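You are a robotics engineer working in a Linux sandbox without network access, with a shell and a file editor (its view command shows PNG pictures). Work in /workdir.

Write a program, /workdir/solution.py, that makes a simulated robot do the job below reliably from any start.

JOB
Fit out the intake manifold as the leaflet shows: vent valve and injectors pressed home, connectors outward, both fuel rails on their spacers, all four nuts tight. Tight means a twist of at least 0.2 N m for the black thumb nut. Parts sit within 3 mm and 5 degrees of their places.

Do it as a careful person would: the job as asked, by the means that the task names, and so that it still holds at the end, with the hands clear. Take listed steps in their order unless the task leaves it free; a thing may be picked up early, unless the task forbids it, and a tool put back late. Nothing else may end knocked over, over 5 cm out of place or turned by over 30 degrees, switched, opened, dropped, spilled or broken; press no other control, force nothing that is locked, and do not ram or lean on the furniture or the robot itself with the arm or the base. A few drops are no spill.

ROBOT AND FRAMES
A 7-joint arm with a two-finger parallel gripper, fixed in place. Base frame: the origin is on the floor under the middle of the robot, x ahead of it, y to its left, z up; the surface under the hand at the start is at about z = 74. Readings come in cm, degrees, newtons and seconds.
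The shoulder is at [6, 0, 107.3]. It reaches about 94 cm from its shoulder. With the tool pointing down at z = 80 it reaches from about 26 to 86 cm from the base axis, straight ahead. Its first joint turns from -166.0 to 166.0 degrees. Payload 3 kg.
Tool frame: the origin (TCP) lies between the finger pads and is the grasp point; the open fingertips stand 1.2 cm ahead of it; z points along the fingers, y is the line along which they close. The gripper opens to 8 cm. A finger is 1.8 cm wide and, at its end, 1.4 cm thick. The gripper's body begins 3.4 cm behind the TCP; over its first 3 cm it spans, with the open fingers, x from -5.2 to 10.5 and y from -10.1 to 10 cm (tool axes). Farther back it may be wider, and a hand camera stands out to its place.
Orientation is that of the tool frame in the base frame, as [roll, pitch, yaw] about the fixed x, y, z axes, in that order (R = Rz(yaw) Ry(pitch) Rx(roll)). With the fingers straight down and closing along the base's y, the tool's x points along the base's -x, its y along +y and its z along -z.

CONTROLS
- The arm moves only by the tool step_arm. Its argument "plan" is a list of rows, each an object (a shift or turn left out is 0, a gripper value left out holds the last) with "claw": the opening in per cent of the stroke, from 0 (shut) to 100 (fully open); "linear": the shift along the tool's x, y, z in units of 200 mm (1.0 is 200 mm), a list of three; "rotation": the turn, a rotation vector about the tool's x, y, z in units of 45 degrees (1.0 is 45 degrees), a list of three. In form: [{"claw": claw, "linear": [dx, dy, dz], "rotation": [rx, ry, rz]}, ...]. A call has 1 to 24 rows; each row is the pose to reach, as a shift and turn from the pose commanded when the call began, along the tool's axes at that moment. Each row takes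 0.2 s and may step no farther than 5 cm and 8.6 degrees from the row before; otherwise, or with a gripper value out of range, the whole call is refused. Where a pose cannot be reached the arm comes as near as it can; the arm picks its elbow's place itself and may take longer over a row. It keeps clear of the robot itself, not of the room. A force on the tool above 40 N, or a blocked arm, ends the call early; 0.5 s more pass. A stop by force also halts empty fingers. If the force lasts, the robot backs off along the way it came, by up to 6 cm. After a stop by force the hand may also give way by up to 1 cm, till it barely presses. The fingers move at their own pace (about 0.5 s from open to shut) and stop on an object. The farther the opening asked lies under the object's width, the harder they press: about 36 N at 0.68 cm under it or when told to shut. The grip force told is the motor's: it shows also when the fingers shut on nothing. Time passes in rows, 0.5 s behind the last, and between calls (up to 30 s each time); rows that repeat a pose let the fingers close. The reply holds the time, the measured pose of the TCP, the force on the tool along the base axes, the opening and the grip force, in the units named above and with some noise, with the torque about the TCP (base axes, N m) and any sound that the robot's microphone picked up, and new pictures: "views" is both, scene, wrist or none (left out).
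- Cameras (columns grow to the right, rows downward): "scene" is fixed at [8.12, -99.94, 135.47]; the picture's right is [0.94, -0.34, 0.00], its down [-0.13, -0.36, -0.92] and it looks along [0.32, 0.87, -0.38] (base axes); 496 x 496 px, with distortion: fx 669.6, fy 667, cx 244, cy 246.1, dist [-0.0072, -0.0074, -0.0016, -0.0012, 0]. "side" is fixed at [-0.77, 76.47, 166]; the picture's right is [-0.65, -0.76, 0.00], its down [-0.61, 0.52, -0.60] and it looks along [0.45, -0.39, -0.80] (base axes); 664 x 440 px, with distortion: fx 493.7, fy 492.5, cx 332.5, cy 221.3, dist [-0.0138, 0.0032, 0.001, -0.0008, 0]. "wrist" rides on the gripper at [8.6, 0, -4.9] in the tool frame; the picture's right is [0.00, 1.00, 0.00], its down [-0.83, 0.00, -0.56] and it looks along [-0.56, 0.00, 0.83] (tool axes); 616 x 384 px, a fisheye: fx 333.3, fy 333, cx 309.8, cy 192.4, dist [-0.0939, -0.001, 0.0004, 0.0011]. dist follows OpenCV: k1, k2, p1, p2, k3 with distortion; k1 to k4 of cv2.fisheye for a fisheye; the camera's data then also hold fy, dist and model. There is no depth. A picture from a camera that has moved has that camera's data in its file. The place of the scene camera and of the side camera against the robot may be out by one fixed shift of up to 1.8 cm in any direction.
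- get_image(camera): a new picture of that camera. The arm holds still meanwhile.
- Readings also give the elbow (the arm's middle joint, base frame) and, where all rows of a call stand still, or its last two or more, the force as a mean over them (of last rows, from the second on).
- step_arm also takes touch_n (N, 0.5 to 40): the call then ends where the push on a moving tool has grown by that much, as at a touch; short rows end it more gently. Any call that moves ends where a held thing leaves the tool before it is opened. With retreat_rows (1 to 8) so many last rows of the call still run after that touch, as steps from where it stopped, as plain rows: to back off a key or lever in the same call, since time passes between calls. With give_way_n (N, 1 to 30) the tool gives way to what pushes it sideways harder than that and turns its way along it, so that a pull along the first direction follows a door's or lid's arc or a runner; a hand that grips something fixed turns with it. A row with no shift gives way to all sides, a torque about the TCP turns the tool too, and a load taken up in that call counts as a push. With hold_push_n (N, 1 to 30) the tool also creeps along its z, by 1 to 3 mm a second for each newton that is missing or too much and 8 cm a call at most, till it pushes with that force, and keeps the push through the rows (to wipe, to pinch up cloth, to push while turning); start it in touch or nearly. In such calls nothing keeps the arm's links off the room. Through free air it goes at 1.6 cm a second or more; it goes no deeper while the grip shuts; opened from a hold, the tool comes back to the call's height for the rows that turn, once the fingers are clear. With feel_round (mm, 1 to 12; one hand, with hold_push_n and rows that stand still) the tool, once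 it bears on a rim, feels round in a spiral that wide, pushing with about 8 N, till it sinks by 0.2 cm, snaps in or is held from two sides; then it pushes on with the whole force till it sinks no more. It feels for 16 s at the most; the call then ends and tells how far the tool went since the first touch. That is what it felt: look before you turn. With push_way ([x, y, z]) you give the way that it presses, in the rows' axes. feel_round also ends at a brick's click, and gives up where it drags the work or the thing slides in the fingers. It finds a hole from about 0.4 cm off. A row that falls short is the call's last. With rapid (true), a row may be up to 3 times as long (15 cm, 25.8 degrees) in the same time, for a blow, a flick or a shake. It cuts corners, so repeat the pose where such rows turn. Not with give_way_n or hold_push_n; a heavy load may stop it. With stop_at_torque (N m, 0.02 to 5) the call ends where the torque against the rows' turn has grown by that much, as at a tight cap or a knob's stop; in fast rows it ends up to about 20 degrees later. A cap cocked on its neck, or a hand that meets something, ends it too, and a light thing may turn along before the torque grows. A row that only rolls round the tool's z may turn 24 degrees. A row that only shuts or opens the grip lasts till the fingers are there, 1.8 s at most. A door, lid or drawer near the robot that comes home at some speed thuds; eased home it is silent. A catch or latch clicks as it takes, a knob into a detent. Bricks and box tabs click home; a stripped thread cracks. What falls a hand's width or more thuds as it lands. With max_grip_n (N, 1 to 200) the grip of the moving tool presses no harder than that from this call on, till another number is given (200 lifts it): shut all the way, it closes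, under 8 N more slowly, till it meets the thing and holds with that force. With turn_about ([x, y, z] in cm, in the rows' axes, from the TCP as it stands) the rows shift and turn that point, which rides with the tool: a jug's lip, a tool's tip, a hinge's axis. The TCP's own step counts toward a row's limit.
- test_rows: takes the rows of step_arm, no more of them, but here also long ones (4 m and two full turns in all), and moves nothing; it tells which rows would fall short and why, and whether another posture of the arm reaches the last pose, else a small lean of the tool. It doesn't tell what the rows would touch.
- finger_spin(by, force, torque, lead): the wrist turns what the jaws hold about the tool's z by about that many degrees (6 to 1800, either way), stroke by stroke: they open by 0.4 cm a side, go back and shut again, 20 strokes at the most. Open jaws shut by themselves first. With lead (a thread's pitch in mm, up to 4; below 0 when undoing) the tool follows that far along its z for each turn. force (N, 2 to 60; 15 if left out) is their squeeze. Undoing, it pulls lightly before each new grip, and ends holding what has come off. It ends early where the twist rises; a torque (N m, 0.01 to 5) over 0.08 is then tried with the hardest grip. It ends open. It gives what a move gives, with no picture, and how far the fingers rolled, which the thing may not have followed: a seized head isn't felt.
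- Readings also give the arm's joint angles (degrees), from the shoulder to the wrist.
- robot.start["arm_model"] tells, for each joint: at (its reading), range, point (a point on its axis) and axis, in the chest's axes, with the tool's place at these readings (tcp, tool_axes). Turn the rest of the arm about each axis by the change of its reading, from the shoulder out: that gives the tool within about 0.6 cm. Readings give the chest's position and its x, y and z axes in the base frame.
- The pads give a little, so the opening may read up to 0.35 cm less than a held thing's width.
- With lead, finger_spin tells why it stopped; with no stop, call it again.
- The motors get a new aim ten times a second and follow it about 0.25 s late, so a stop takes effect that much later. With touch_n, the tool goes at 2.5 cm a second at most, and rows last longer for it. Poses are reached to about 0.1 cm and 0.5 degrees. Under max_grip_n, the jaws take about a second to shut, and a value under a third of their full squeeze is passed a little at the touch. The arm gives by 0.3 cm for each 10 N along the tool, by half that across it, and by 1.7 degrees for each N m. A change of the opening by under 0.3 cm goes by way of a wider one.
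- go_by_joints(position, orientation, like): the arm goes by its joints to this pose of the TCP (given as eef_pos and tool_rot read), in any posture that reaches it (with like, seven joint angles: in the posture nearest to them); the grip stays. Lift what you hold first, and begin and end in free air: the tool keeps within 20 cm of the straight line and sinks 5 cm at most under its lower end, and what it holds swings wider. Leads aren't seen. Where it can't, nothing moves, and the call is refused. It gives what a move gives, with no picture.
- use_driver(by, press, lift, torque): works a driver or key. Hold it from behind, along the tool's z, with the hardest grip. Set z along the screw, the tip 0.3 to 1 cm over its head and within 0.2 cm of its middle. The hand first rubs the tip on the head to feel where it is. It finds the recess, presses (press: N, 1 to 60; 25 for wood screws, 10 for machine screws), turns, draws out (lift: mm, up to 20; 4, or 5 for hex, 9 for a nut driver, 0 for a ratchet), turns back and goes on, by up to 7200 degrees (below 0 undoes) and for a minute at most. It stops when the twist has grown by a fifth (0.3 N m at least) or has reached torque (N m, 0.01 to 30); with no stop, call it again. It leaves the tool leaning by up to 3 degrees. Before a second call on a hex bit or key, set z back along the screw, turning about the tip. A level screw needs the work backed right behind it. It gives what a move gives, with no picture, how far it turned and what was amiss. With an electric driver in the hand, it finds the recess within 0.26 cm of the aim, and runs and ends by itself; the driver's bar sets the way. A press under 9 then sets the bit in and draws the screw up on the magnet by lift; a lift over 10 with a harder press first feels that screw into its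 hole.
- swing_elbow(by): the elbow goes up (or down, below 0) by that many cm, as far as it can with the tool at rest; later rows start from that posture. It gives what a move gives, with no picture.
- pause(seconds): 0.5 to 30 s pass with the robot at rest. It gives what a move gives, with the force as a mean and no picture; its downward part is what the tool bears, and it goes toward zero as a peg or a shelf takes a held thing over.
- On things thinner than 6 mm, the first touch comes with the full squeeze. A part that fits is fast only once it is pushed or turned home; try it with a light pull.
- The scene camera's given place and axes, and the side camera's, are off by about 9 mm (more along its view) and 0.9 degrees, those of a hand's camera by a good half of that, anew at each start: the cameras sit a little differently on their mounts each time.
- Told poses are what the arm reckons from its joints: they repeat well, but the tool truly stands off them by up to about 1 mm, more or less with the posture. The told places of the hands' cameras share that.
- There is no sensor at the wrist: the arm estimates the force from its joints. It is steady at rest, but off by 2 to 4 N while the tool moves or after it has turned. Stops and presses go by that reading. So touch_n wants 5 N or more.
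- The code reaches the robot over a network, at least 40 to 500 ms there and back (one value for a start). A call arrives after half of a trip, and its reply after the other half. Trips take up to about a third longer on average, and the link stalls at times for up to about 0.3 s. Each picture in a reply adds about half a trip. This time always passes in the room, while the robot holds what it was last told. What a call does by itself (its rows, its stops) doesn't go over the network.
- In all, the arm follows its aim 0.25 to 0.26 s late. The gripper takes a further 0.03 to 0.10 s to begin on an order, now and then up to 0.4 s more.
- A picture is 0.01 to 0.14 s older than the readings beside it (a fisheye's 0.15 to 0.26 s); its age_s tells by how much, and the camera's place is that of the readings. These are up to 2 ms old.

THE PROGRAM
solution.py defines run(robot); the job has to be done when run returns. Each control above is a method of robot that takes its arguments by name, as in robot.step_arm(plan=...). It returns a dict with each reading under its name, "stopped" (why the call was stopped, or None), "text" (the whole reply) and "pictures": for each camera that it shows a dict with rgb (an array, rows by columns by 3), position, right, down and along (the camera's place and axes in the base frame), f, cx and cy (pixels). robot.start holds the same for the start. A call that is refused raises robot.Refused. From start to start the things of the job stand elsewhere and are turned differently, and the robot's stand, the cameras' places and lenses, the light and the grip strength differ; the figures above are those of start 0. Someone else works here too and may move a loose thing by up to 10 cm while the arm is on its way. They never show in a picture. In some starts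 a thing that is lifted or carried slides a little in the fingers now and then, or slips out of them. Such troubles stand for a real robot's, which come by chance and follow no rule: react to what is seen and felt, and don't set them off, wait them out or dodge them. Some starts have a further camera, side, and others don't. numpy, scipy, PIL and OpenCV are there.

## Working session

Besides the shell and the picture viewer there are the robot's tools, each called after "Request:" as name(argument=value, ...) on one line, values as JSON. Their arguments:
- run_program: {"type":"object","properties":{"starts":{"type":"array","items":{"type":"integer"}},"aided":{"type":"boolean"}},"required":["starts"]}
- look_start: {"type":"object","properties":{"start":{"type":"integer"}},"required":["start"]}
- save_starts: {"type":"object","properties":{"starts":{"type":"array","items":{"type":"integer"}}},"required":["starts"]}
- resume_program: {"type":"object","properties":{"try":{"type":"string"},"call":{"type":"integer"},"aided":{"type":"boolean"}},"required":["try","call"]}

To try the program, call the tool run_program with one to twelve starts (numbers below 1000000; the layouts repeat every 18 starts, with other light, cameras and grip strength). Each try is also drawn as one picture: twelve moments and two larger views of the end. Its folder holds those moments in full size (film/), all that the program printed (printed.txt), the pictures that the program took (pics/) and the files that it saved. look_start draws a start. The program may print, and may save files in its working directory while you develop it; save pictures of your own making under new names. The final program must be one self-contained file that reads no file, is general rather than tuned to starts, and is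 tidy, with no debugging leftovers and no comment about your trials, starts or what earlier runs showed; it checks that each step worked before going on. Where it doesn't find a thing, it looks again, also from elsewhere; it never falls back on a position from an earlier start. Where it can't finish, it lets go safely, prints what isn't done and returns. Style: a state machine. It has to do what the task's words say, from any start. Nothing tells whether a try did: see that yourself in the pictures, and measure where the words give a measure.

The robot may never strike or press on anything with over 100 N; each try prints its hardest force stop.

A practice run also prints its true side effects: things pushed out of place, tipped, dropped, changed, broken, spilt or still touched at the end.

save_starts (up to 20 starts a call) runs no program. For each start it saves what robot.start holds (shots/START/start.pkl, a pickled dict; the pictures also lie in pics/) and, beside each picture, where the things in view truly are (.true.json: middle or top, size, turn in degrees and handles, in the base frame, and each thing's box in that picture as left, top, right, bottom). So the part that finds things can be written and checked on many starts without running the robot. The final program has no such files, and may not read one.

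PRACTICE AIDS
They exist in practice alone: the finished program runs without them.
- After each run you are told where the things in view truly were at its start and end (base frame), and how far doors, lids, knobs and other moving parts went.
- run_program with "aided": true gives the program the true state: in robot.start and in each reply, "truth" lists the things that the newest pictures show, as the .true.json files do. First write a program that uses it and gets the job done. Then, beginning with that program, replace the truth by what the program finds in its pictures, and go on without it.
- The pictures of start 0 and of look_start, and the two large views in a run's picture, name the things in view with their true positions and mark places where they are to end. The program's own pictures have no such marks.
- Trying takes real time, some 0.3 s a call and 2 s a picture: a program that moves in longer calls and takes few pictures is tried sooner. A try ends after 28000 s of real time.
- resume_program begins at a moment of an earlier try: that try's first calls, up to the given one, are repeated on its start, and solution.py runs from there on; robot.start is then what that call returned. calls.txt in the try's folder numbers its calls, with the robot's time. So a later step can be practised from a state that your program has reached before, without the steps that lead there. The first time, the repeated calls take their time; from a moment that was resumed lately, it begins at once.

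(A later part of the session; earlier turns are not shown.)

```bash
cd /workdir && cat src/g_plan.py
```

```text
# --------------------------------------------------------------------------- planning

Grasp = collections.namedtuple("Grasp", "cost pose width opening direct")
Placing = collections.namedtuple("Placing", "cost seat pose")

GRIP_HEIGHT = {INJECTOR: 3.95, VALVE: 2.7, SPACER: 2.4, NUT: 1.85, RAIL: 1.9}
SLACK = 0.45  # how far each finger opens to let go
STEEP = 42    # a part that slants more than this is righted by its top end
CARRY = 8.0   # the added cost of a grasp that serves only to move a part to a better place


def slant(hold):
    """By how much a held part is turned, between the pads, from hanging along the fingers."""
    return np.degrees(np.arctan2(-hold.axis[0], -hold.axis[2]))


def pivoted(hold, degrees):
    """The held part after it has turned between the pads to this slant."""
    return hold.turned(turn(EY, degrees - slant(hold)), hold(hold.local(0.2 * UP) * UP))


def top_first(shape, hold):
    """A spacer has no top of its own: the end nearer the hand serves."""
    return hold @ Pose(SPACER.height * UP, UPENDED) if shape is SPACER and hold.axis[2] > 0 else hold


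def aligned(shape, hold, target, tool):
    """The tool pose that brings a held part to target; for a round part the one turned least from tool."""
    if shape.round:
        held = tool @ hold
        target = Pose(target.p, swing(held.axis, target.axis) @ held.R)
    return target @ hold.inverse()


class Planner:
    """Chooses poses and paths that the arm reaches and that keep clear of what is known."""

    def __init__(self, world, arm):
        self.world, self.arm, self.chain = world, arm, arm.chain
        self.failed = []  # tool poses at which something did not work

    def room(self, poses, boxes, skipped=()):
        return np.minimum(clearance(poses, boxes, self.world.others(*skipped)), lowest(poses, boxes) - self.world.bench)

    def arm_room(self, q):
        """The gap between the wrist with the forearm and the things, in these postures."""
        _, _, points, axes = self.chain.forward(q)
        along = unit(points[:, 3] - points[:, 5])
        side = unit(np.cross(axes[:, 5], along))
        poses = [Pose(p, np.c_[x, np.cross(z, x), z]) for p, x, z in zip(points[:, 5], side, along)]
        return self.room(poses, np.array([[0, 0, 13, 5, 12, 17.5]]))

    def effort(self, poses):
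        """The cost of being at these poses: strain, the turn to get there, and failures there."""
        q, strain = self.chain.inverse(poses)
        cost = np.where(self.arm_room(q) > 0.5, 2 * strain + abs(q[:, 6] - self.arm.joints[6]) / 900, np.inf)
        p, R = stack(poses)
        for pose in self.failed:
            cost += 2.5 * (norm(p - pose.p) < 2) * (np.einsum("nij,ij->n", R, pose.R) > 2.85)
        return cost

    def tightness(self, poses, gap, skipped, lifts=(0.6, 2.0, 4.0, 7.0)):
        """The cost of narrow room for the hand at these poses and above them; infinite where there is none."""
        boxes = hand_boxes(gap)
        above = np.min([self.room([o.shifted(lift * UP) for o in poses], boxes, skipped) for lift in lifts], 0)
        return np.where(np.minimum(self.room(poses, boxes, skipped), above) > 0.1, 4 * ramp(above, 0.85, 0) ** 2, np.inf)

    def route(self, goal, gap, thing=None, hold=None):
        """The lowest clear path to goal: up, across as the joints would go, and down."""
        def room(path):
            gaps = self.room(path, hand_boxes(gap), [thing])
            return np.minimum(gaps, self.room([o @ hold for o in path], thing.shape.boxes, [thing])) if hold else gaps

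        start = self.arm.aim
        for height in self.world.bench + np.arange(3 if norm(goal.p - start.p) < 10 else 9, 46, 3):
            a, b = (o.shifted(max(0, height - o.p[2]) * UP) for o in (start, goal))
            across, postures = self.arm.sweep(a, b)
            up, down = ([end.toward(top, share) for share in np.linspace(0, 1, 10)] for end, top in ((start, a), (goal, b)))
            if (across and room(across).min() > min(1.2, room([start, goal]).min() + 0.1 * (height - self.world.bench) - 0.5)
                    and self.arm_room(postures[::3]).min() > 0.3
                    and all(gaps.min() > min(0.5, gaps[0] - 0.3) for gaps in map(room, (up, down)))):
                return up + across + down[::-1]
        raise Setback("no clear way")

    def viewpoint(self, target, distance, turned=0, lean=8, skipped=()):
        """A pose for a picture of target, as near as can be to the given turn from facing outward and lean."""
        options = [(abs(more) / 30 + extra / 25 + back / 8,
                    viewpoint(target, distance + back, heading(target - self.chain.shoulder) + turned + more, lean + extra))
                   for more in (0, -30, 30, -60, 60, -120, 120, 180) for extra in (0, 10, 20, 30, 40) for back in (0, 6, 14)]
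        costs, poses = zip(*options)
        costs = costs + self.effort(poses) + 100 * (self.room(poses, hand_boxes(8)) < 1.9)
        costs += [6 * self.world.hidden((o @ CAMERA).p, target + 0.7 * sphere(6), skipped).mean() for o in poses]
        if costs.min() > 99:
            raise Setback("no place to look from")
        return poses[costs.argmin()]

    def way_out(self, gap, thing, hold):
        """The direction in which the hand, with what it holds, gets clear most easily."""
        now = self.arm.aim

        def room(way):
            path = [now.shifted(way * far) for far in (0.7, 1.5, 2.5, 4)]
            gaps = self.room(path, hand_boxes(gap), [thing])
            return np.minimum(0.6, np.minimum(gaps, self.room([o @ hold for o in path], thing.shape.boxes, [thing]))).sum() + way[2]

        return max([UP, -now.axis, *unit(UP + 0.6 * circle(8))], key=room)

    def closings(self, thing, direct):
        """Directions in which the fingers may close on a thing, each with a cost."""
        R, axis = thing.pose.R, thing.pose.axis
        if thing.shape is RAIL:
            ways = [(0, turn(R[:, 0], roll) @ R[:, 1]) for roll in (0, -7, 7, -14, 14, -21, 21)]
        elif not direct:
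            ways = [(2 * np.sin(2 * np.radians(angle(way, axis))) ** 2, way) for way in self.world.frame.R.dot(circle(24)[:12].T).T]
        elif thing.shape is INJECTOR:
            ways = [(cost + (off / 25) ** 2, R @ turn(UP, across + off) @ EY)
                    for across, cost in ((0, 0), (90, 0.6)) for off in (-20, -10, 0, 10, 20)]
        else:
            start = unit(np.cross(axis, UP if abs(axis[2]) < 0.98 else self.world.frame.R[:, 0]))
            ways = [(0, turn(axis, degrees) @ start) for degrees in range(0, 180, 15)]
        return [(cost + 3.5 * abs(way[2]), side * way) for cost, way in ways for side in (-1, 1) if abs(way[2]) < 0.55]

    def grip_places(self, thing, R, direct):
        """Where on a thing the tool may stand, each with a cost."""
        shape, height = thing.shape, GRIP_HEIGHT[thing.shape]
        if shape is RAIL:
            along = thing.pose.R[:, 0] * np.sign(thing.pose.R[:, 0] @ R[:, 0])
            spots = [(abs(x - 2) / 5, x) for x in np.arange(-4, 5)] if direct else [(0, x) for x in np.arange(-19, 20, 2)]
            return [(cost + rise, thing.pose((height + rise) * UP) + x * along) for cost, x in spots for rise in (0, 0.4)]
        heights = [height]
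        if shape is SPACER:
            heights = [shape.core[2] + (height - shape.core[2]) * round(thing.pose.axis[2])]
        if not direct:
            heights = [shape.core[2]] + [z for z in np.arange(0.6, shape.height, 0.9) if abs(thing.pose.axis @ R[:, 1]) < 0.8]
        rises = (0, 0.2, 0.4, 0.6, 0.85) + (1.1, 1.35) * int(shape is SPACER and abs(thing.pose.axis[2]) > 0.9)
        return [(1.5 * rise ** 2 + 3 * abs(x) + (not direct) * abs(z - height) / 3, thing.pose(z * UP) + rise * UP + x * R[:, 0])
                for z in heights for rise in rises for x in ((0,) if direct and not shape.round else (0, -0.45, 0.45))]

    def grasp_options(self, thing, direct):
        """Costs and poses, cheapest first."""
        options = []
        for (cost, way), pitch in itertools.product(self.closings(thing, direct), range(-30, 51, 10)):
            z = turn(way, pitch) @ unit(way * way[2] - UP)
            R = np.c_[np.cross(way, z), way, z]
            for more, place in self.grip_places(thing, R, direct):
                askew = direct and slant(top_first(thing.shape, Pose(place, R).inverse() @ thing.pose))
                more += (askew / 120) ** 4 if thing.shape is INJECTOR else abs(askew) / 40
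                options.append((cost + more + (pitch / 45) ** 2 + CARRY * (not direct), Pose(place, R)))
        floors = lowest([pose for _, pose in options], hand_boxes(2))
        return sorted(itertools.compress(options, floors > self.world.bench + 0.1), key=first)

    def grasp(self, thing, seats, limit=np.inf):
        """The best grasp of a thing, if any; a direct one lets it be fitted at one of the seats."""
        cloud = thing.pose(np.r_[thing.shape.points, thing.shape.skin[:, :3]])
        best, verdicts = Grasp(limit, None, 0, 0, False), {}
        for direct in (True, False):
            options = self.grasp_options(thing, direct) if direct or best.cost > CARRY else []
            while options and options[0][0] < best.cost - 0.15 * (best.cost % CARRY if best.pose else 0):
                batch, options = [self.enclose(cloud, *option, direct) for option in options[:150]], options[150:]
                for grasp in self.feasible(thing, [grasp for grasp in batch if grasp], best.cost):
                    key = grasp.pose.R.round(2).tobytes()
                    if direct and key not in verdicts and grasp.cost < best.cost:
                        verdicts[key] = self.outlook(thing, grasp.pose.inverse() @ thing.pose, seats)
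                    more = verdicts.get(key, 0) * direct
                    best = min(best, grasp._replace(cost=grasp.cost + more, direct=direct and more < CARRY), key=first)
        return best if best.pose else None

    @staticmethod
    def enclose(cloud, cost, pose, direct):
        """The grasp with the fingers evenly about what lies between them."""
        x, y, z = pose.local(cloud).T
        padded, passed = y[(abs(x) < 0.9) & (abs(z - 0.2) < 1)], y[(abs(x) < 1.1) & (z < 1.3)]
        if len(padded) and np.ptp(padded) > 1.2 and not np.any((abs(x) < 2.2) & (z < -3.2)):
            middle = (padded.min() + padded.max()) / 2
            if abs(passed - middle).max() < 3.75:
                return Grasp(cost, pose.shifted(middle * pose.R[:, 1]), np.ptp(padded), 2 * abs(passed - middle).max(), direct)
        return None

    def feasible(self, thing, grasps, limit):
        """Those of the grasps that are in reach and have room, with their openings; cheapest first."""
        sized, found = collections.defaultdict(list), []
        gaps = self.room([g.pose for g in grasps], hand_boxes(0)[6:], [thing]) if grasps else []
        for (grasp, gap), (slack, cost) in itertools.product(zip(grasps, gaps), ((0.7, 0), (0.45, 0.4), (0.22, 1.2))):
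            if gap > 0.1 and grasp.cost + cost < limit:
                sized[min(8.0, round(5 * grasp.opening + 10 * slack) / 5)].append(grasp._replace(cost=grasp.cost + cost))
        for opening, group in sized.items():
            boxes = hand_boxes(opening)
            group = list(itertools.compress(group, self.room([g.pose for g in group], boxes[:6], [thing]) > 0.1))
            if group:
                poses = [g.pose for g in group]
                way_in = np.min([self.room([o.shifted(-back * o.axis) for o in poses], boxes, [thing]) for back in (1.5, 3.5, 7)]
                                + [clearance(poses, boxes[7:], [thing]) - 0.1], 0)
                costs = self.tightness(poses, opening, [thing]) + np.where(way_in > 0.1, 0, np.inf)
                found += [g._replace(cost=g.cost + cost, opening=opening) for g, cost in zip(group, costs) if g.cost + cost < limit]
        efforts = self.effort([g.pose for g in found]) if found else []
        return sorted((g._replace(cost=g.cost + effort) for g, effort in zip(found, efforts) if np.isfinite(effort)), key=first)

    def outlook(self, thing, hold, seats):
        """What it would cost to fit a thing that is held like this."""
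        if thing.shape is RAIL:
            hold = hold.turned(swing(hold.R[:, 1], EY * np.sign(hold.R[1, 1])), np.zeros(3))
        return min(CARRY, 0.5 * self.righting(thing, top_first(thing.shape, hold), seats)[0])

    def righting(self, thing, hold, seats):
        """The cost of fitting a held part, and the slant to which it has to be turned next, if any."""
        options, now = [(self.placing(thing, hold, seats).cost, None)], slant(hold)
        if thing.shape in (INJECTOR, VALVE, SPACER) and options[0][0] > 1.2:
            if abs(now) < STEEP:
                options += [(self.placing(thing, pivoted(hold, degrees), seats).cost + 1, degrees)
                            for degrees in (0, -12, 12) if abs(degrees - now) > 7]
            elif abs(now) < 118:
                degrees = np.sign(now) * (18 if thing.shape is INJECTOR else 28)
                options.append((self.righting(thing, pivoted(hold, degrees), seats)[0] + 1, degrees))
        return min(options, key=first)

    def placing(self, thing, hold, seats):
        """The best seat and tool pose for a held part."""
        yaws = range(0, 360, 15 if thing.shape.round else 360)
        options = [(seat, self.world.frame @ seat.pose @ Pose(R=turn(UP, yaw)) @ hold.inverse()) for seat in seats for yaw in yaws]
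        poses, tilt = [pose for _, pose in options], angle(hold.axis, -UP)
        if tilt > 62:
            return Placing(np.inf, None, None)
        x, y, z = hold(thing.shape.points).T
        gap = np.ptp(np.r_[0, y[(abs(x) < 1) & (z < 1.3)]]) + 2 * SLACK
        stud = [self.world.manifold] * (thing.shape in (SPACER, NUT))
        costs = self.effort(poses) + self.tightness(poses, gap, [thing] + stud) + (tilt / 35) ** 2
        if stud:
            costs += np.where(clearance(poses, hand_boxes(gap), stud) > 0.1, 0, np.inf)
        return Placing(costs.min(), *options[costs.argmin()])

    def coaxial(self, point, gap, skipped):
        """The best pose with the fingers straight down at this point."""
        poses = [Pose(point, self.world.frame.R @ hand_down(yaw)) for yaw in range(0, 360, 15)]
        costs = self.effort(poses) + self.tightness(poses, gap, skipped)
        if not np.isfinite(costs.min()):
            raise Setback("no room above a fitted part")
        return poses[costs.argmin()]

    def stroke(self, thing, hold, degrees):
        """A path along which the plenum's blind end turns a lightly held part to this slant."""
        before, side = slant(hold), np.sign(slant(hold) - degrees)
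        holds = [pivoted(hold, now) for now in np.linspace(before, degrees, 8)]
        if abs(before) < STEEP:  # sideways, with its foot against the wall
            R, path = turn(EY, 8 - side * degrees) @ hand_down(90 - 90 * side), []
            for turned in holds:
                points, foot = turned(thing.shape.points) @ R.T, R @ turned.p
                edge = min(foot[2] + 1.1, -1.5)
                path.append(Pose(LEDGE - [points[points[:, 2] < edge, 0].min(initial=0), foot[1], edge], R))
            start = path[0].shifted(1.2 * EX)
        else:  # downward, with its top end on the edge
            R = hand_down(90 + 90 * side)
            points = hold(thing.shape.points) @ R.T
            touch = -points[points[:, 0] < -1, 2].min(initial=0)
            path = [Pose(LEDGE + [1.3, -(R @ hold(thing.shape.core))[1], z], R) for z in np.linspace(touch, -2.3, 8)]
            start = path[0].shifted(1.2 * UP)
        options = []
        for aside in (0, -1.8, 1.8, -3.6, 3.6):
            poses = [self.world.frame @ o.shifted(aside * EY) for o in [start] + path]
            gap = min(self.room(poses, hand_boxes(self.arm.gap), [thing, self.world.casting]).min(),
                      self.room([o @ h for o, h in zip(poses[1:], holds)], thing.shape.boxes, [thing, self.world.casting]).min())
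            if gap > 0.1 and np.isfinite(self.chain.inverse(poses)[1]).all():
                options.append((min(gap, 1) - abs(aside) / 20, poses))
        if not options:
            raise Setback(f"no way to right the {thing.shape.name}")
        return max(options, key=first)[1]

    def lowered(self, thing, hold):
        """The tool pose, pitched from the present one, that best stands the held part on the bench."""
        now, options = self.arm.aim, []
        for pitch in range(-80, 81, 10) if thing.shape is not RAIL else [0]:
            tool = now.turned(turn(now.R[:, 1], pitch), now.p)
            held = tool @ hold
            foot, hand = held(thing.shape.points)[:, 2].min(), lowest([tool], hand_boxes(self.arm.gap + 1.5))[0] - 0.25
            askew = min(angle(held.R[2], rest[2]) for rest in thing.shape.rests) + angle(held.axis, UP) * 2 * thing.shape.round
            options.append((3 * max(0, foot - hand) + askew / 30 + (angle(tool.axis, -UP) / 45) ** 4,
                            tool.shifted((self.world.bench - min(foot, hand)) * UP)))
        return min(options, key=first)[1]

    def free_place(self, thing, hold):
        """A tool pose that sets the held part down in an open place within easy reach."""
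        world, low = self.world, self.lowered(thing, hold)
        spots = [world.frame([u, v, 0]) for u in range(-56, 57, 2) for v in range(-24, 31, 2)]
        spots = [Pose(p) for p in spots if world.margin(p) > 4 and 30 < norm(level(p - self.chain.shoulder)) < 74]
        others, probe = world.others(thing), [(0, 0, 4, 0.1, 0.1, 4)]
        merit = clearance(spots, probe, others, 7.0) + clearance(spots, probe, [world.casting] + world.loose(LEAFLET), 14.0) / 2
        merit += [min(9, world.margin(o.p)) / 2 - norm(o.p - low.p) / 40 for o in spots]
        foot = level(low(hold(thing.shape.middle))) + world.bench * UP
        options = [(abs(yaw) / 200 - merit[k], low.turned(turn(UP, yaw), foot).shifted(spots[k].p - foot))
                   for k in np.argsort(-merit)[:150:3] for yaw in range(-180, 180, 30)]
        costs, poses = zip(*options)
        costs = costs + self.effort(poses) + self.tightness([o.shifted(0.3 * UP) for o in poses], self.arm.gap + 1.5, [thing])
        costs += 100 * (clearance([o @ hold for o in poses], thing.shape.boxes, others) < 0.8)
        if costs.min() > 50:
            raise Setback("no free place")
        return poses[costs.argmin()]

    def haul(self, rail, hold):
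        """A tool pose to which the rail can be drawn over the bench, so that its middle comes nearer."""
        now, options = self.arm.aim, []
        for way, yaw in itertools.product(circle(24) @ rail.pose.R.T, (0, -15, 15)):
            path = [now.turned(turn(UP, yaw * share), now.p).shifted(24 * share * level(way)) for share in np.linspace(0.05, 1, 20)]
            held = [o @ hold for o in path]
            free = np.minimum(clearance(held, RAIL.boxes, self.world.others(rail)),
                              clearance(path, hand_boxes(4), self.world.others(rail))) > 0.4
            for k in np.nonzero(np.cumprod(free & np.isfinite(self.chain.inverse(path)[1])))[0]:
                options.append((max(70, norm(level(held[k].p - self.chain.shoulder))) + 0.05 * k + abs(yaw) / 15, path[k]))
        if not options:
            raise Setback("no way to draw the rail nearer")
        return min(options, key=first)[1]
```

```bash
cd /workdir && cat src/h_hand.py src/i_job.py
```

```text
# ----------------------------------------------------------------------------- skills

class Hand:
    """Looking, fetching and handling. Each skill checks its outcome and raises Setback if it failed."""

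    def __init__(self, arm, sight):
        self.arm, self.sight, self.world = arm, sight, sight.world
        self.planner, self.surveyor = Planner(self.world, arm), Surveyor(sight)
        self.part = self.hold = None  # what is held, and its pose in the tool frame

    def expect(self, ran=True):
        if self.part and self.arm.gap < 0.9:
            raise Setback(f"the {self.part.shape.name} slipped out")
        if not ran:
            raise Setback(self.arm.stopped)
        if self.part:
            self.part.pose = self.arm.pose @ self.hold

    def travel(self, goal, opening=None, **options):
        path = self.planner.route(goal, opening or self.arm.gap, self.part, self.hold)
        self.expect(self.arm.glide(path, opening=opening, **options))

    def shift(self, by, **options):
        self.expect(self.arm.move(self.arm.aim.shifted(by), **options))

    def look(self, target, distance, turned=0, lean=8, skipped=()):
        self.travel(self.planner.viewpoint(target, distance, turned, lean, skipped), opening=8, rest=2, look=True)
        return self.arm.view

    def search(self, shape, place):
        """Looks about a place for a part that the world lacks."""
        target = level(place) + (self.world.bench + 2) * UP
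        self.surveyor.find_small(shape, [self.look(target, 27, turned, 17) for turned in (-70, 70)])

    def confirm(self, thing, view):
        """Refines a loose part's pose with a close picture. Tells whether the part is still there."""
        shape, sight = thing.shape, self.sight
        self.world.things.remove(thing)
        for views in ([view, *thing.views[:2]], [view]):
            if shape is RAIL:
                pose = sight.fit(shape, thing.pose, views, (2, 2, 0.01, 0.01, 0.01, 5), reaches=(1.0, 0.5, 0.2, 0.1))
            else:
                kept = sight.fit(shape, thing.pose, views, FREE if len(views) > 1 else RESTING)
                score, pose = self.surveyor.identify(shape, thing.pose(shape.mark), views)
                pose = kept if sight.match(shape, kept, views) > score + 0.05 else pose
            score = sight.match(shape, pose, [view])
            note("confirm", len(views), "%.2f" % score, np.round(thing.pose.apart(pose), 2), shape=shape, pose=pose)  #dev
            if score > 0.45:
                thing.pose, thing.views = pose, views
                self.world.things.append(thing)
                return True
        return False

    def approach(self, grasp, **options):
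        self.travel(grasp.pose.shifted(-7 * grasp.pose.axis), opening=grasp.opening, **options)

    def pick(self, thing, grasp):
        """Takes a thing up. Tells whether it sits in the fingers as planned."""
        arm = self.arm
        self.approach(grasp, rest=1)
        if not arm.move(grasp.pose, step=0.5, rest=1, touch_n=7) and norm(arm.pose.p - grasp.pose.p) > 0.5:
            arm.move(grasp.pose.shifted(-7 * grasp.pose.axis), step=2)
            raise Setback(f"the way to the {thing.shape.name} is blocked")
        arm.grip()
        if arm.gap < 0.9:
            arm.open(grasp.opening)
            arm.move(grasp.pose.shifted(-7 * grasp.pose.axis), step=2)
            raise Setback(f"the fingers missed the {thing.shape.name}")
        self.part, self.hold = thing, top_first(thing.shape, arm.pose.inverse() @ thing.pose)
        return abs(arm.gap - grasp.width + 0.1) < 0.45

    def lift(self):
        self.shift(4 * self.planner.way_out(self.arm.gap, self.part, self.hold), step=0.8)

    def release(self, slack=SLACK):
        """Opens and draws back along the fingers. Returns what was held."""
        arm, part = self.arm, self.part
        part.pose, part.views = arm.pose @ self.hold, ()
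        self.part = self.hold = None
        arm.open(min(8, arm.gap + 2 * slack))
        arm.move(arm.aim.shifted(-5.5 * arm.aim.axis), step=1.5)
        return part

    def put_down(self):
        """Sets the held part down in an open place and returns it."""
        goal = self.planner.free_place(self.part, self.hold)
        self.travel(goal.shifted(3.5 * UP), rest=1)
        self.arm.move(goal.shifted(0.05 * UP), step=0.35, rest=1, touch_n=6)
        return self.release(0.75)

    def see_hold(self, spread):
        """Measures how the part sits in the fingers; its slant may be off by spread degrees."""
        sight, view, shape, own = self.sight, self.arm.picture(), self.part.shape, [self.part]
        axis = view.tool.R @ self.hold.axis
        across = unit(np.cross(view.tool.R[:, 1], axis))
        axes = np.c_[across, np.cross(axis, across), axis]
        groups = [[(view.tool @ pivoted(self.hold, slant(self.hold) + more)).shifted(x * across + z * axis)
                   for x in (-0.5, 0, 0.5) for z in (-1, -0.5, 0, 0.5, 1)] for more in range(-spread, spread + 1, 10)]
        kept = sight.fit(shape, view.tool @ self.hold, [view], (0.07, 0.1, 0.5, 3, 10, 8), own, axes, (0.3, 0.15, 0.1, 0.1))
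        score, pose = max((sight.match(shape, kept, [view], own) + 0.04, kept),
                          sight.choose(shape, groups, [view], (0.3, 0.1, 0.5, 3, 10, 8), 3, own, axes), key=first)
        note("hold %.2f" % score, pose is kept, np.round(view.tool.local(pose(GRIP_HEIGHT[shape] * UP)), 2), "slant %.1f" % slant(view.tool.inverse() @ pose), np.round(self.hold.apart(view.tool.inverse() @ pose), 2), shape=shape, pose=pose)  #dev
        if score < 0.45:
            raise Setback(f"the {shape.name} does not sit in the fingers as it should")
        self.part.pose, self.hold = pose, view.tool.inverse() @ pose

    def right(self, degrees):
        """Turns the held part between the pads to about this slant."""
        start, *path = self.planner.stroke(self.part, self.hold, degrees)
        self.travel(start, rest=1)
        self.arm.grip(3)
        self.arm.move(*path, step=0.5, rest=1, touch_n=9)
        self.arm.grip()
        self.hold = pivoted(self.hold, degrees)
        clear = self.arm.aim.shifted(0.8 * self.world.frame.R[:, 0])
        self.expect(self.arm.move(clear, Pose(level(clear.p) + start.p * UP, clear.R), step=1.5, rest=3, look=True))
        self.see_hold(40)

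    def line_up(self, placing):
        """Holds the part just over its seat. Returns the tool pose at which it will be home."""
        seat, goal, world = placing.seat, placing.pose, self.world
        above = (seat.depth + 0.9) * UP
        self.travel(goal.shifted(above + 1.5 * UP))
        for _ in range(4):
            self.expect(self.arm.move(goal.shifted(above), step=0.8, rest=3, look=True))
            self.see_hold(20)
            frame = self.sight.fit(MANIFOLD, world.frame, [self.arm.view], (0.15, 0.15, 0.03, 0.01, 0.01, 0.1),
                                   [world.manifold], reaches=(0.25, 0.12, 0.1))
            before, goal = goal, aligned(seat.shape, self.hold, frame @ seat.pose, goal)
            note("line up", np.round(frame(seat.pose.p) - world.frame(seat.pose.p), 2), np.round(before.apart(goal), 2))  #dev
            if self.planner.room([goal], hand_boxes(self.arm.gap)[2:], [self.part])[0] < 0 or angle(goal.axis, -UP) > 62:
                raise Setback(f"the {seat.shape.name} has shifted in the fingers")
            if np.all(np.array(before.apart(goal)) < (0.6, 4)):
                self.expect(self.arm.move(goal.shifted(above - 0.4 * UP), step=0.3, rest=1))
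                return goal
        raise Setback(f"the {seat.shape.name} does not keep still in the fingers")

    def enter(self, goal, seat, short):
        """Lowers the part into its bore or onto its stud, to so much short of home, feeling for the way in if need be."""
        arm = self.arm
        if not arm.move(goal.shifted(max(short, seat.depth - 1.0) * UP), step=0.15, rest=1, touch_n=5):
            self.expect()
            if arm.pose.p[2] - goal.p[2] > seat.depth - 0.6:
                arm.move(arm.aim, rest=3, hold_push_n=8, feel_round=4, push_way=(-arm.aim.R[2]).tolist())
                note("felt", np.round(arm.pose.p - goal.p, 2))  #dev
        self.expect()

    def press(self, force):
        """Pushes down, by small steps, until the push has grown to this force."""
        arm = self.arm
        for _ in range(14):
            if arm.force[2] > force:
                return
            self.shift(-np.clip((force - arm.force[2]) / 45, 0.08, 0.25) * UP, rest=2)
        raise Setback("the part gives way")


# -------------------------------------------------------------------------------- job

State = enum.Enum("State", "LOCATE SURVEY CHOOSE PICK MOVE_ASIDE RIGHT FIT TIGHTEN CHECK TWIST RECOVER LEAVE DONE")

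SURVEY_TARGETS = [(-12, -12), (-35, -5), (-28, 22), (0, 20), (28, 22), (38, -5), (14, -12)]  # about the manifold


class Job:
    """The state machine. Each state is a method that returns the next one."""

    def __init__(self, robot):
        self.robot, self.arm, self.steps = robot, Arm(robot), leaflet_steps()
        self.hand = self.world = self.planner = None
        self.thing = self.grasp = None  # the part being dealt with, and how it is to be taken
        self.views = []
        self.setbacks = self.surveys = 0

    def run(self):
        state = State.LOCATE
        while state is not State.DONE:
            note("==", state.name, self.thing.shape.name if self.thing else "", job=self)  #dev
            try:
                state = getattr(self, state.name.lower())()
            except (Setback, self.robot.Refused) as trouble:
                note("SETBACK", trouble)  #dev
                self.setbacks += 1
                state = State.DONE if state is State.LEAVE or not self.hand else State.RECOVER
        undone = collections.Counter(seat.shape.name for step in self.steps for seat in step if not seat.done)
        print("Not done: " + ", ".join(f"{n} x {name}" for name, n in undone.items()) if undone else "The manifold is fitted out.")

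    @property
    def seats(self):
        """The empty seats of the leaflet's first step that has any."""
        return next(filter(None, ([seat for seat in step if not seat.done] for step in self.steps)), [])

    def overlook(self, target, distance, turned, lean):
        """A picture from high above the bench, where nothing is in the way."""
        for more in (0, 10, 20, 30, 40):
            goal = viewpoint(target, distance, heading(target - self.arm.chain.shoulder) + turned, lean + more)
            path = self.arm.sweep(self.arm.aim, goal)[0]
            if path:
                self.arm.glide(path, opening=8, rest=2, look=True)
                break
        return self.arm.picture()

    def locate(self):
        """Finds the manifold and, by it, how the camera sits on the hand."""
        arm, foot = self.arm, level(self.arm.chain.shoulder) + BENCH_HEIGHT * UP
        for azimuth in sorted((0, 40, -40, 80, -80), key=lambda a: abs(a - heading(arm.pose.p - foot))):
            frame, _ = find_manifold(self.overlook(foot + turn(UP, azimuth) @ EX * 50, 50, 0, 15))
            if frame:
                views = [self.overlook(frame.p, 46, 0, 10)]
                frame, count = find_manifold(views[0])
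                if count > 6:
                    break
        else:
            raise Setback("the manifold is not in sight")
        across = wrap(heading(frame.R[:, 1]) - heading(frame.p - foot))
        views += [self.overlook(frame(6.5 * UP), 34, turned, lean) for turned, lean in ((-80, 25), (85, 25), (165, 15), (across, 42))]
        frame, mount = align(frame, views)
        self.world = World(frame)
        self.hand = Hand(arm, Sight(self.world, views[0]))
        self.planner = self.hand.planner
        self.views = views + [self.overlook(frame([u, v, 0]), 38, 0, 8) for u, v in SURVEY_TARGETS]
        for view in self.views:
            view.remount(mount)
        arm.mount = self.hand.sight.calibrate(self.views, mount)
        return State.SURVEY

    def survey(self):
        """Takes stock of the bench, each time from other places."""
        self.surveys += 1
        if not self.views:
            turned, spread = (45, -45)[self.surveys % 2], (1.0, 1.25, 0.8)[self.surveys % 3]
            self.views = [self.hand.look(self.world.frame([spread * u, spread * v, 2]), 36, side * turned, 15)
                          for side in (1, -1) for u, v in SURVEY_TARGETS[::side]]
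        views, self.views = self.views, []
        self.hand.surveyor.take_stock(views)
        return State.CHOOSE

    def choose(self):
        """Settles on the next part and its grasp; those close to the casting go first, before others are in the way."""
        seats, world = self.seats, self.world
        if not seats:
            return State.LEAVE
        parts = sorted(world.loose(seats[0].shape), key=lambda t: clearance([Pose(t.middle)], [(0, 0, 4, 0.1, 0.1, 4)], [world.casting], 30.0)[0])
        for self.thing in parts:
            self.grasp = self.planner.grasp(self.thing, seats)
            if self.grasp:
                return State.PICK
        return State.SURVEY if self.surveys < 4 else State.LEAVE

    def pick(self):
        hand, thing = self.hand, self.thing
        hand.approach(self.grasp, rest=2, look=True)
        if not hand.confirm(thing, self.arm.view):
            hand.search(thing.shape, thing.middle)
            return State.CHOOSE
        grasp = self.planner.grasp(thing, self.seats)
        if not grasp:
            return State.CHOOSE
        note("grasp c%.1f w%.1f/%.1f" % (grasp.cost, grasp.width, grasp.opening), grasp.direct, tool=grasp.pose)  #dev
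        self.planner.failed.append(grasp.pose)
        as_planned = hand.pick(thing, grasp)
        hand.lift()
        if as_planned:
            self.planner.failed.pop()
        return State.RIGHT if grasp.direct and as_planned else State.MOVE_ASIDE

    def move_aside(self):
        thing = self.hand.put_down()
        self.world.things.remove(thing)
        self.hand.search(thing.shape, thing.middle)
        return State.CHOOSE

    def right(self):
        for _ in range(4):
            cost, degrees = self.planner.righting(self.thing, self.hand.hold, self.seats)
            if degrees is None:
                return State.FIT if np.isfinite(cost) else State.MOVE_ASIDE
            self.hand.right(degrees)
        return State.MOVE_ASIDE

    def fit(self):
        hand, arm, shape = self.hand, self.arm, self.thing.shape
        placing = self.planner.placing(self.thing, hand.hold, self.seats)
        note("placing c%.1f" % placing.cost, placing.seat.pose.p, tool=placing.pose)  #dev
        goal, seat = hand.line_up(placing), placing.seat
        arm.heard = ""
        if shape in (VALVE, INJECTOR):
            hand.enter(goal, seat, 0.2)
            hand.press(18 if shape is VALVE else 11)
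            home = "snap" in arm.heard or arm.pose.p[2] - goal.p[2] < 0.1
        elif shape is NUT:
            hand.enter(goal, seat, 0.8)
            home = arm.pose.p[2] - goal.p[2] < 1.2
        else:
            hand.enter(goal, seat, 0)
            arm.move(arm.aim.shifted((goal.p[2] + 0.1 - arm.aim.p[2]) * UP), step=0.3, rest=1, touch_n=8)
            home = arm.pose.p[2] - goal.p[2] < seat.depth - 1.2
        note("home", home, np.round(arm.pose.p - goal.p, 2), arm.heard)  #dev
        if not home:
            hand.shift((goal.p[2] + seat.depth + 1.5 - arm.aim.p[2]) * UP, step=0.5)
            raise Setback(f"the {shape.name} does not go home")
        hand.release().seat = seat
        return State.TIGHTEN if shape is NUT else State.CHECK

    def tighten(self):
        hand, arm, thing = self.hand, self.arm, self.thing
        point = (self.world.frame @ thing.seat.pose)((GRIP_HEIGHT[NUT] + 0.7) * UP)
        goal = self.planner.coaxial(point, 4.0, [thing, self.world.manifold])
        hand.travel(goal.shifted(2.5 * UP), opening=4.0, rest=1)
        hand.expect(arm.move(goal, step=0.5, rest=1, touch_n=7))
        for _ in range(5):
            arm.call("finger_spin", by=1800, force=15, torque=0.3, lead=1.0)
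            if arm.stopped:
                break
        hand.shift(5 * UP, step=1.5)
        return State.CHECK

    def check(self):
        hand, thing = self.hand, self.thing
        home = self.world.frame @ thing.seat.pose
        views = [hand.look(home(thing.shape.middle), 19, 0, lean, [thing]) for lean in (45, 0)]
        thing.pose = hand.sight.fit(thing.shape, home, views, (0.2, 0.2, 0.5, 3, 3, 15), [thing])
        score = hand.sight.match(thing.shape, thing.pose, views, [thing])
        note("check %.2f" % score, np.round(home.local(thing.pose.p), 2), np.round(rotvec(home.R.T @ thing.pose.R), 1), shape=thing.shape, pose=thing.pose)  #dev
        if score < 0.4:
            self.world.things.remove(thing)
            hand.search(thing.shape, thing.middle)
        else:
            thing.seat.done = True
        return State.CHOOSE

    def recover(self):
        """Empties the hand and finds again the part that it dealt with."""
        hand, arm = self.hand, self.arm
        if self.setbacks > 12:
            return State.LEAVE
        if hand.part and arm.gap > 0.9:
            return State.MOVE_ASIDE
        if hand.part:
            hand.release()
        if self.thing in self.world.things and self.thing.seat is None:
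            self.world.things.remove(self.thing)
            if self.thing.shape is RAIL:
                return State.SURVEY
            hand.search(self.thing.shape, self.thing.middle)
        return State.CHOOSE

    def leave(self):
        self.hand.travel(self.planner.viewpoint(self.world.frame.p, 45), opening=8, rest=2)
        return State.DONE


def run(robot):
    Job(robot).run()
```

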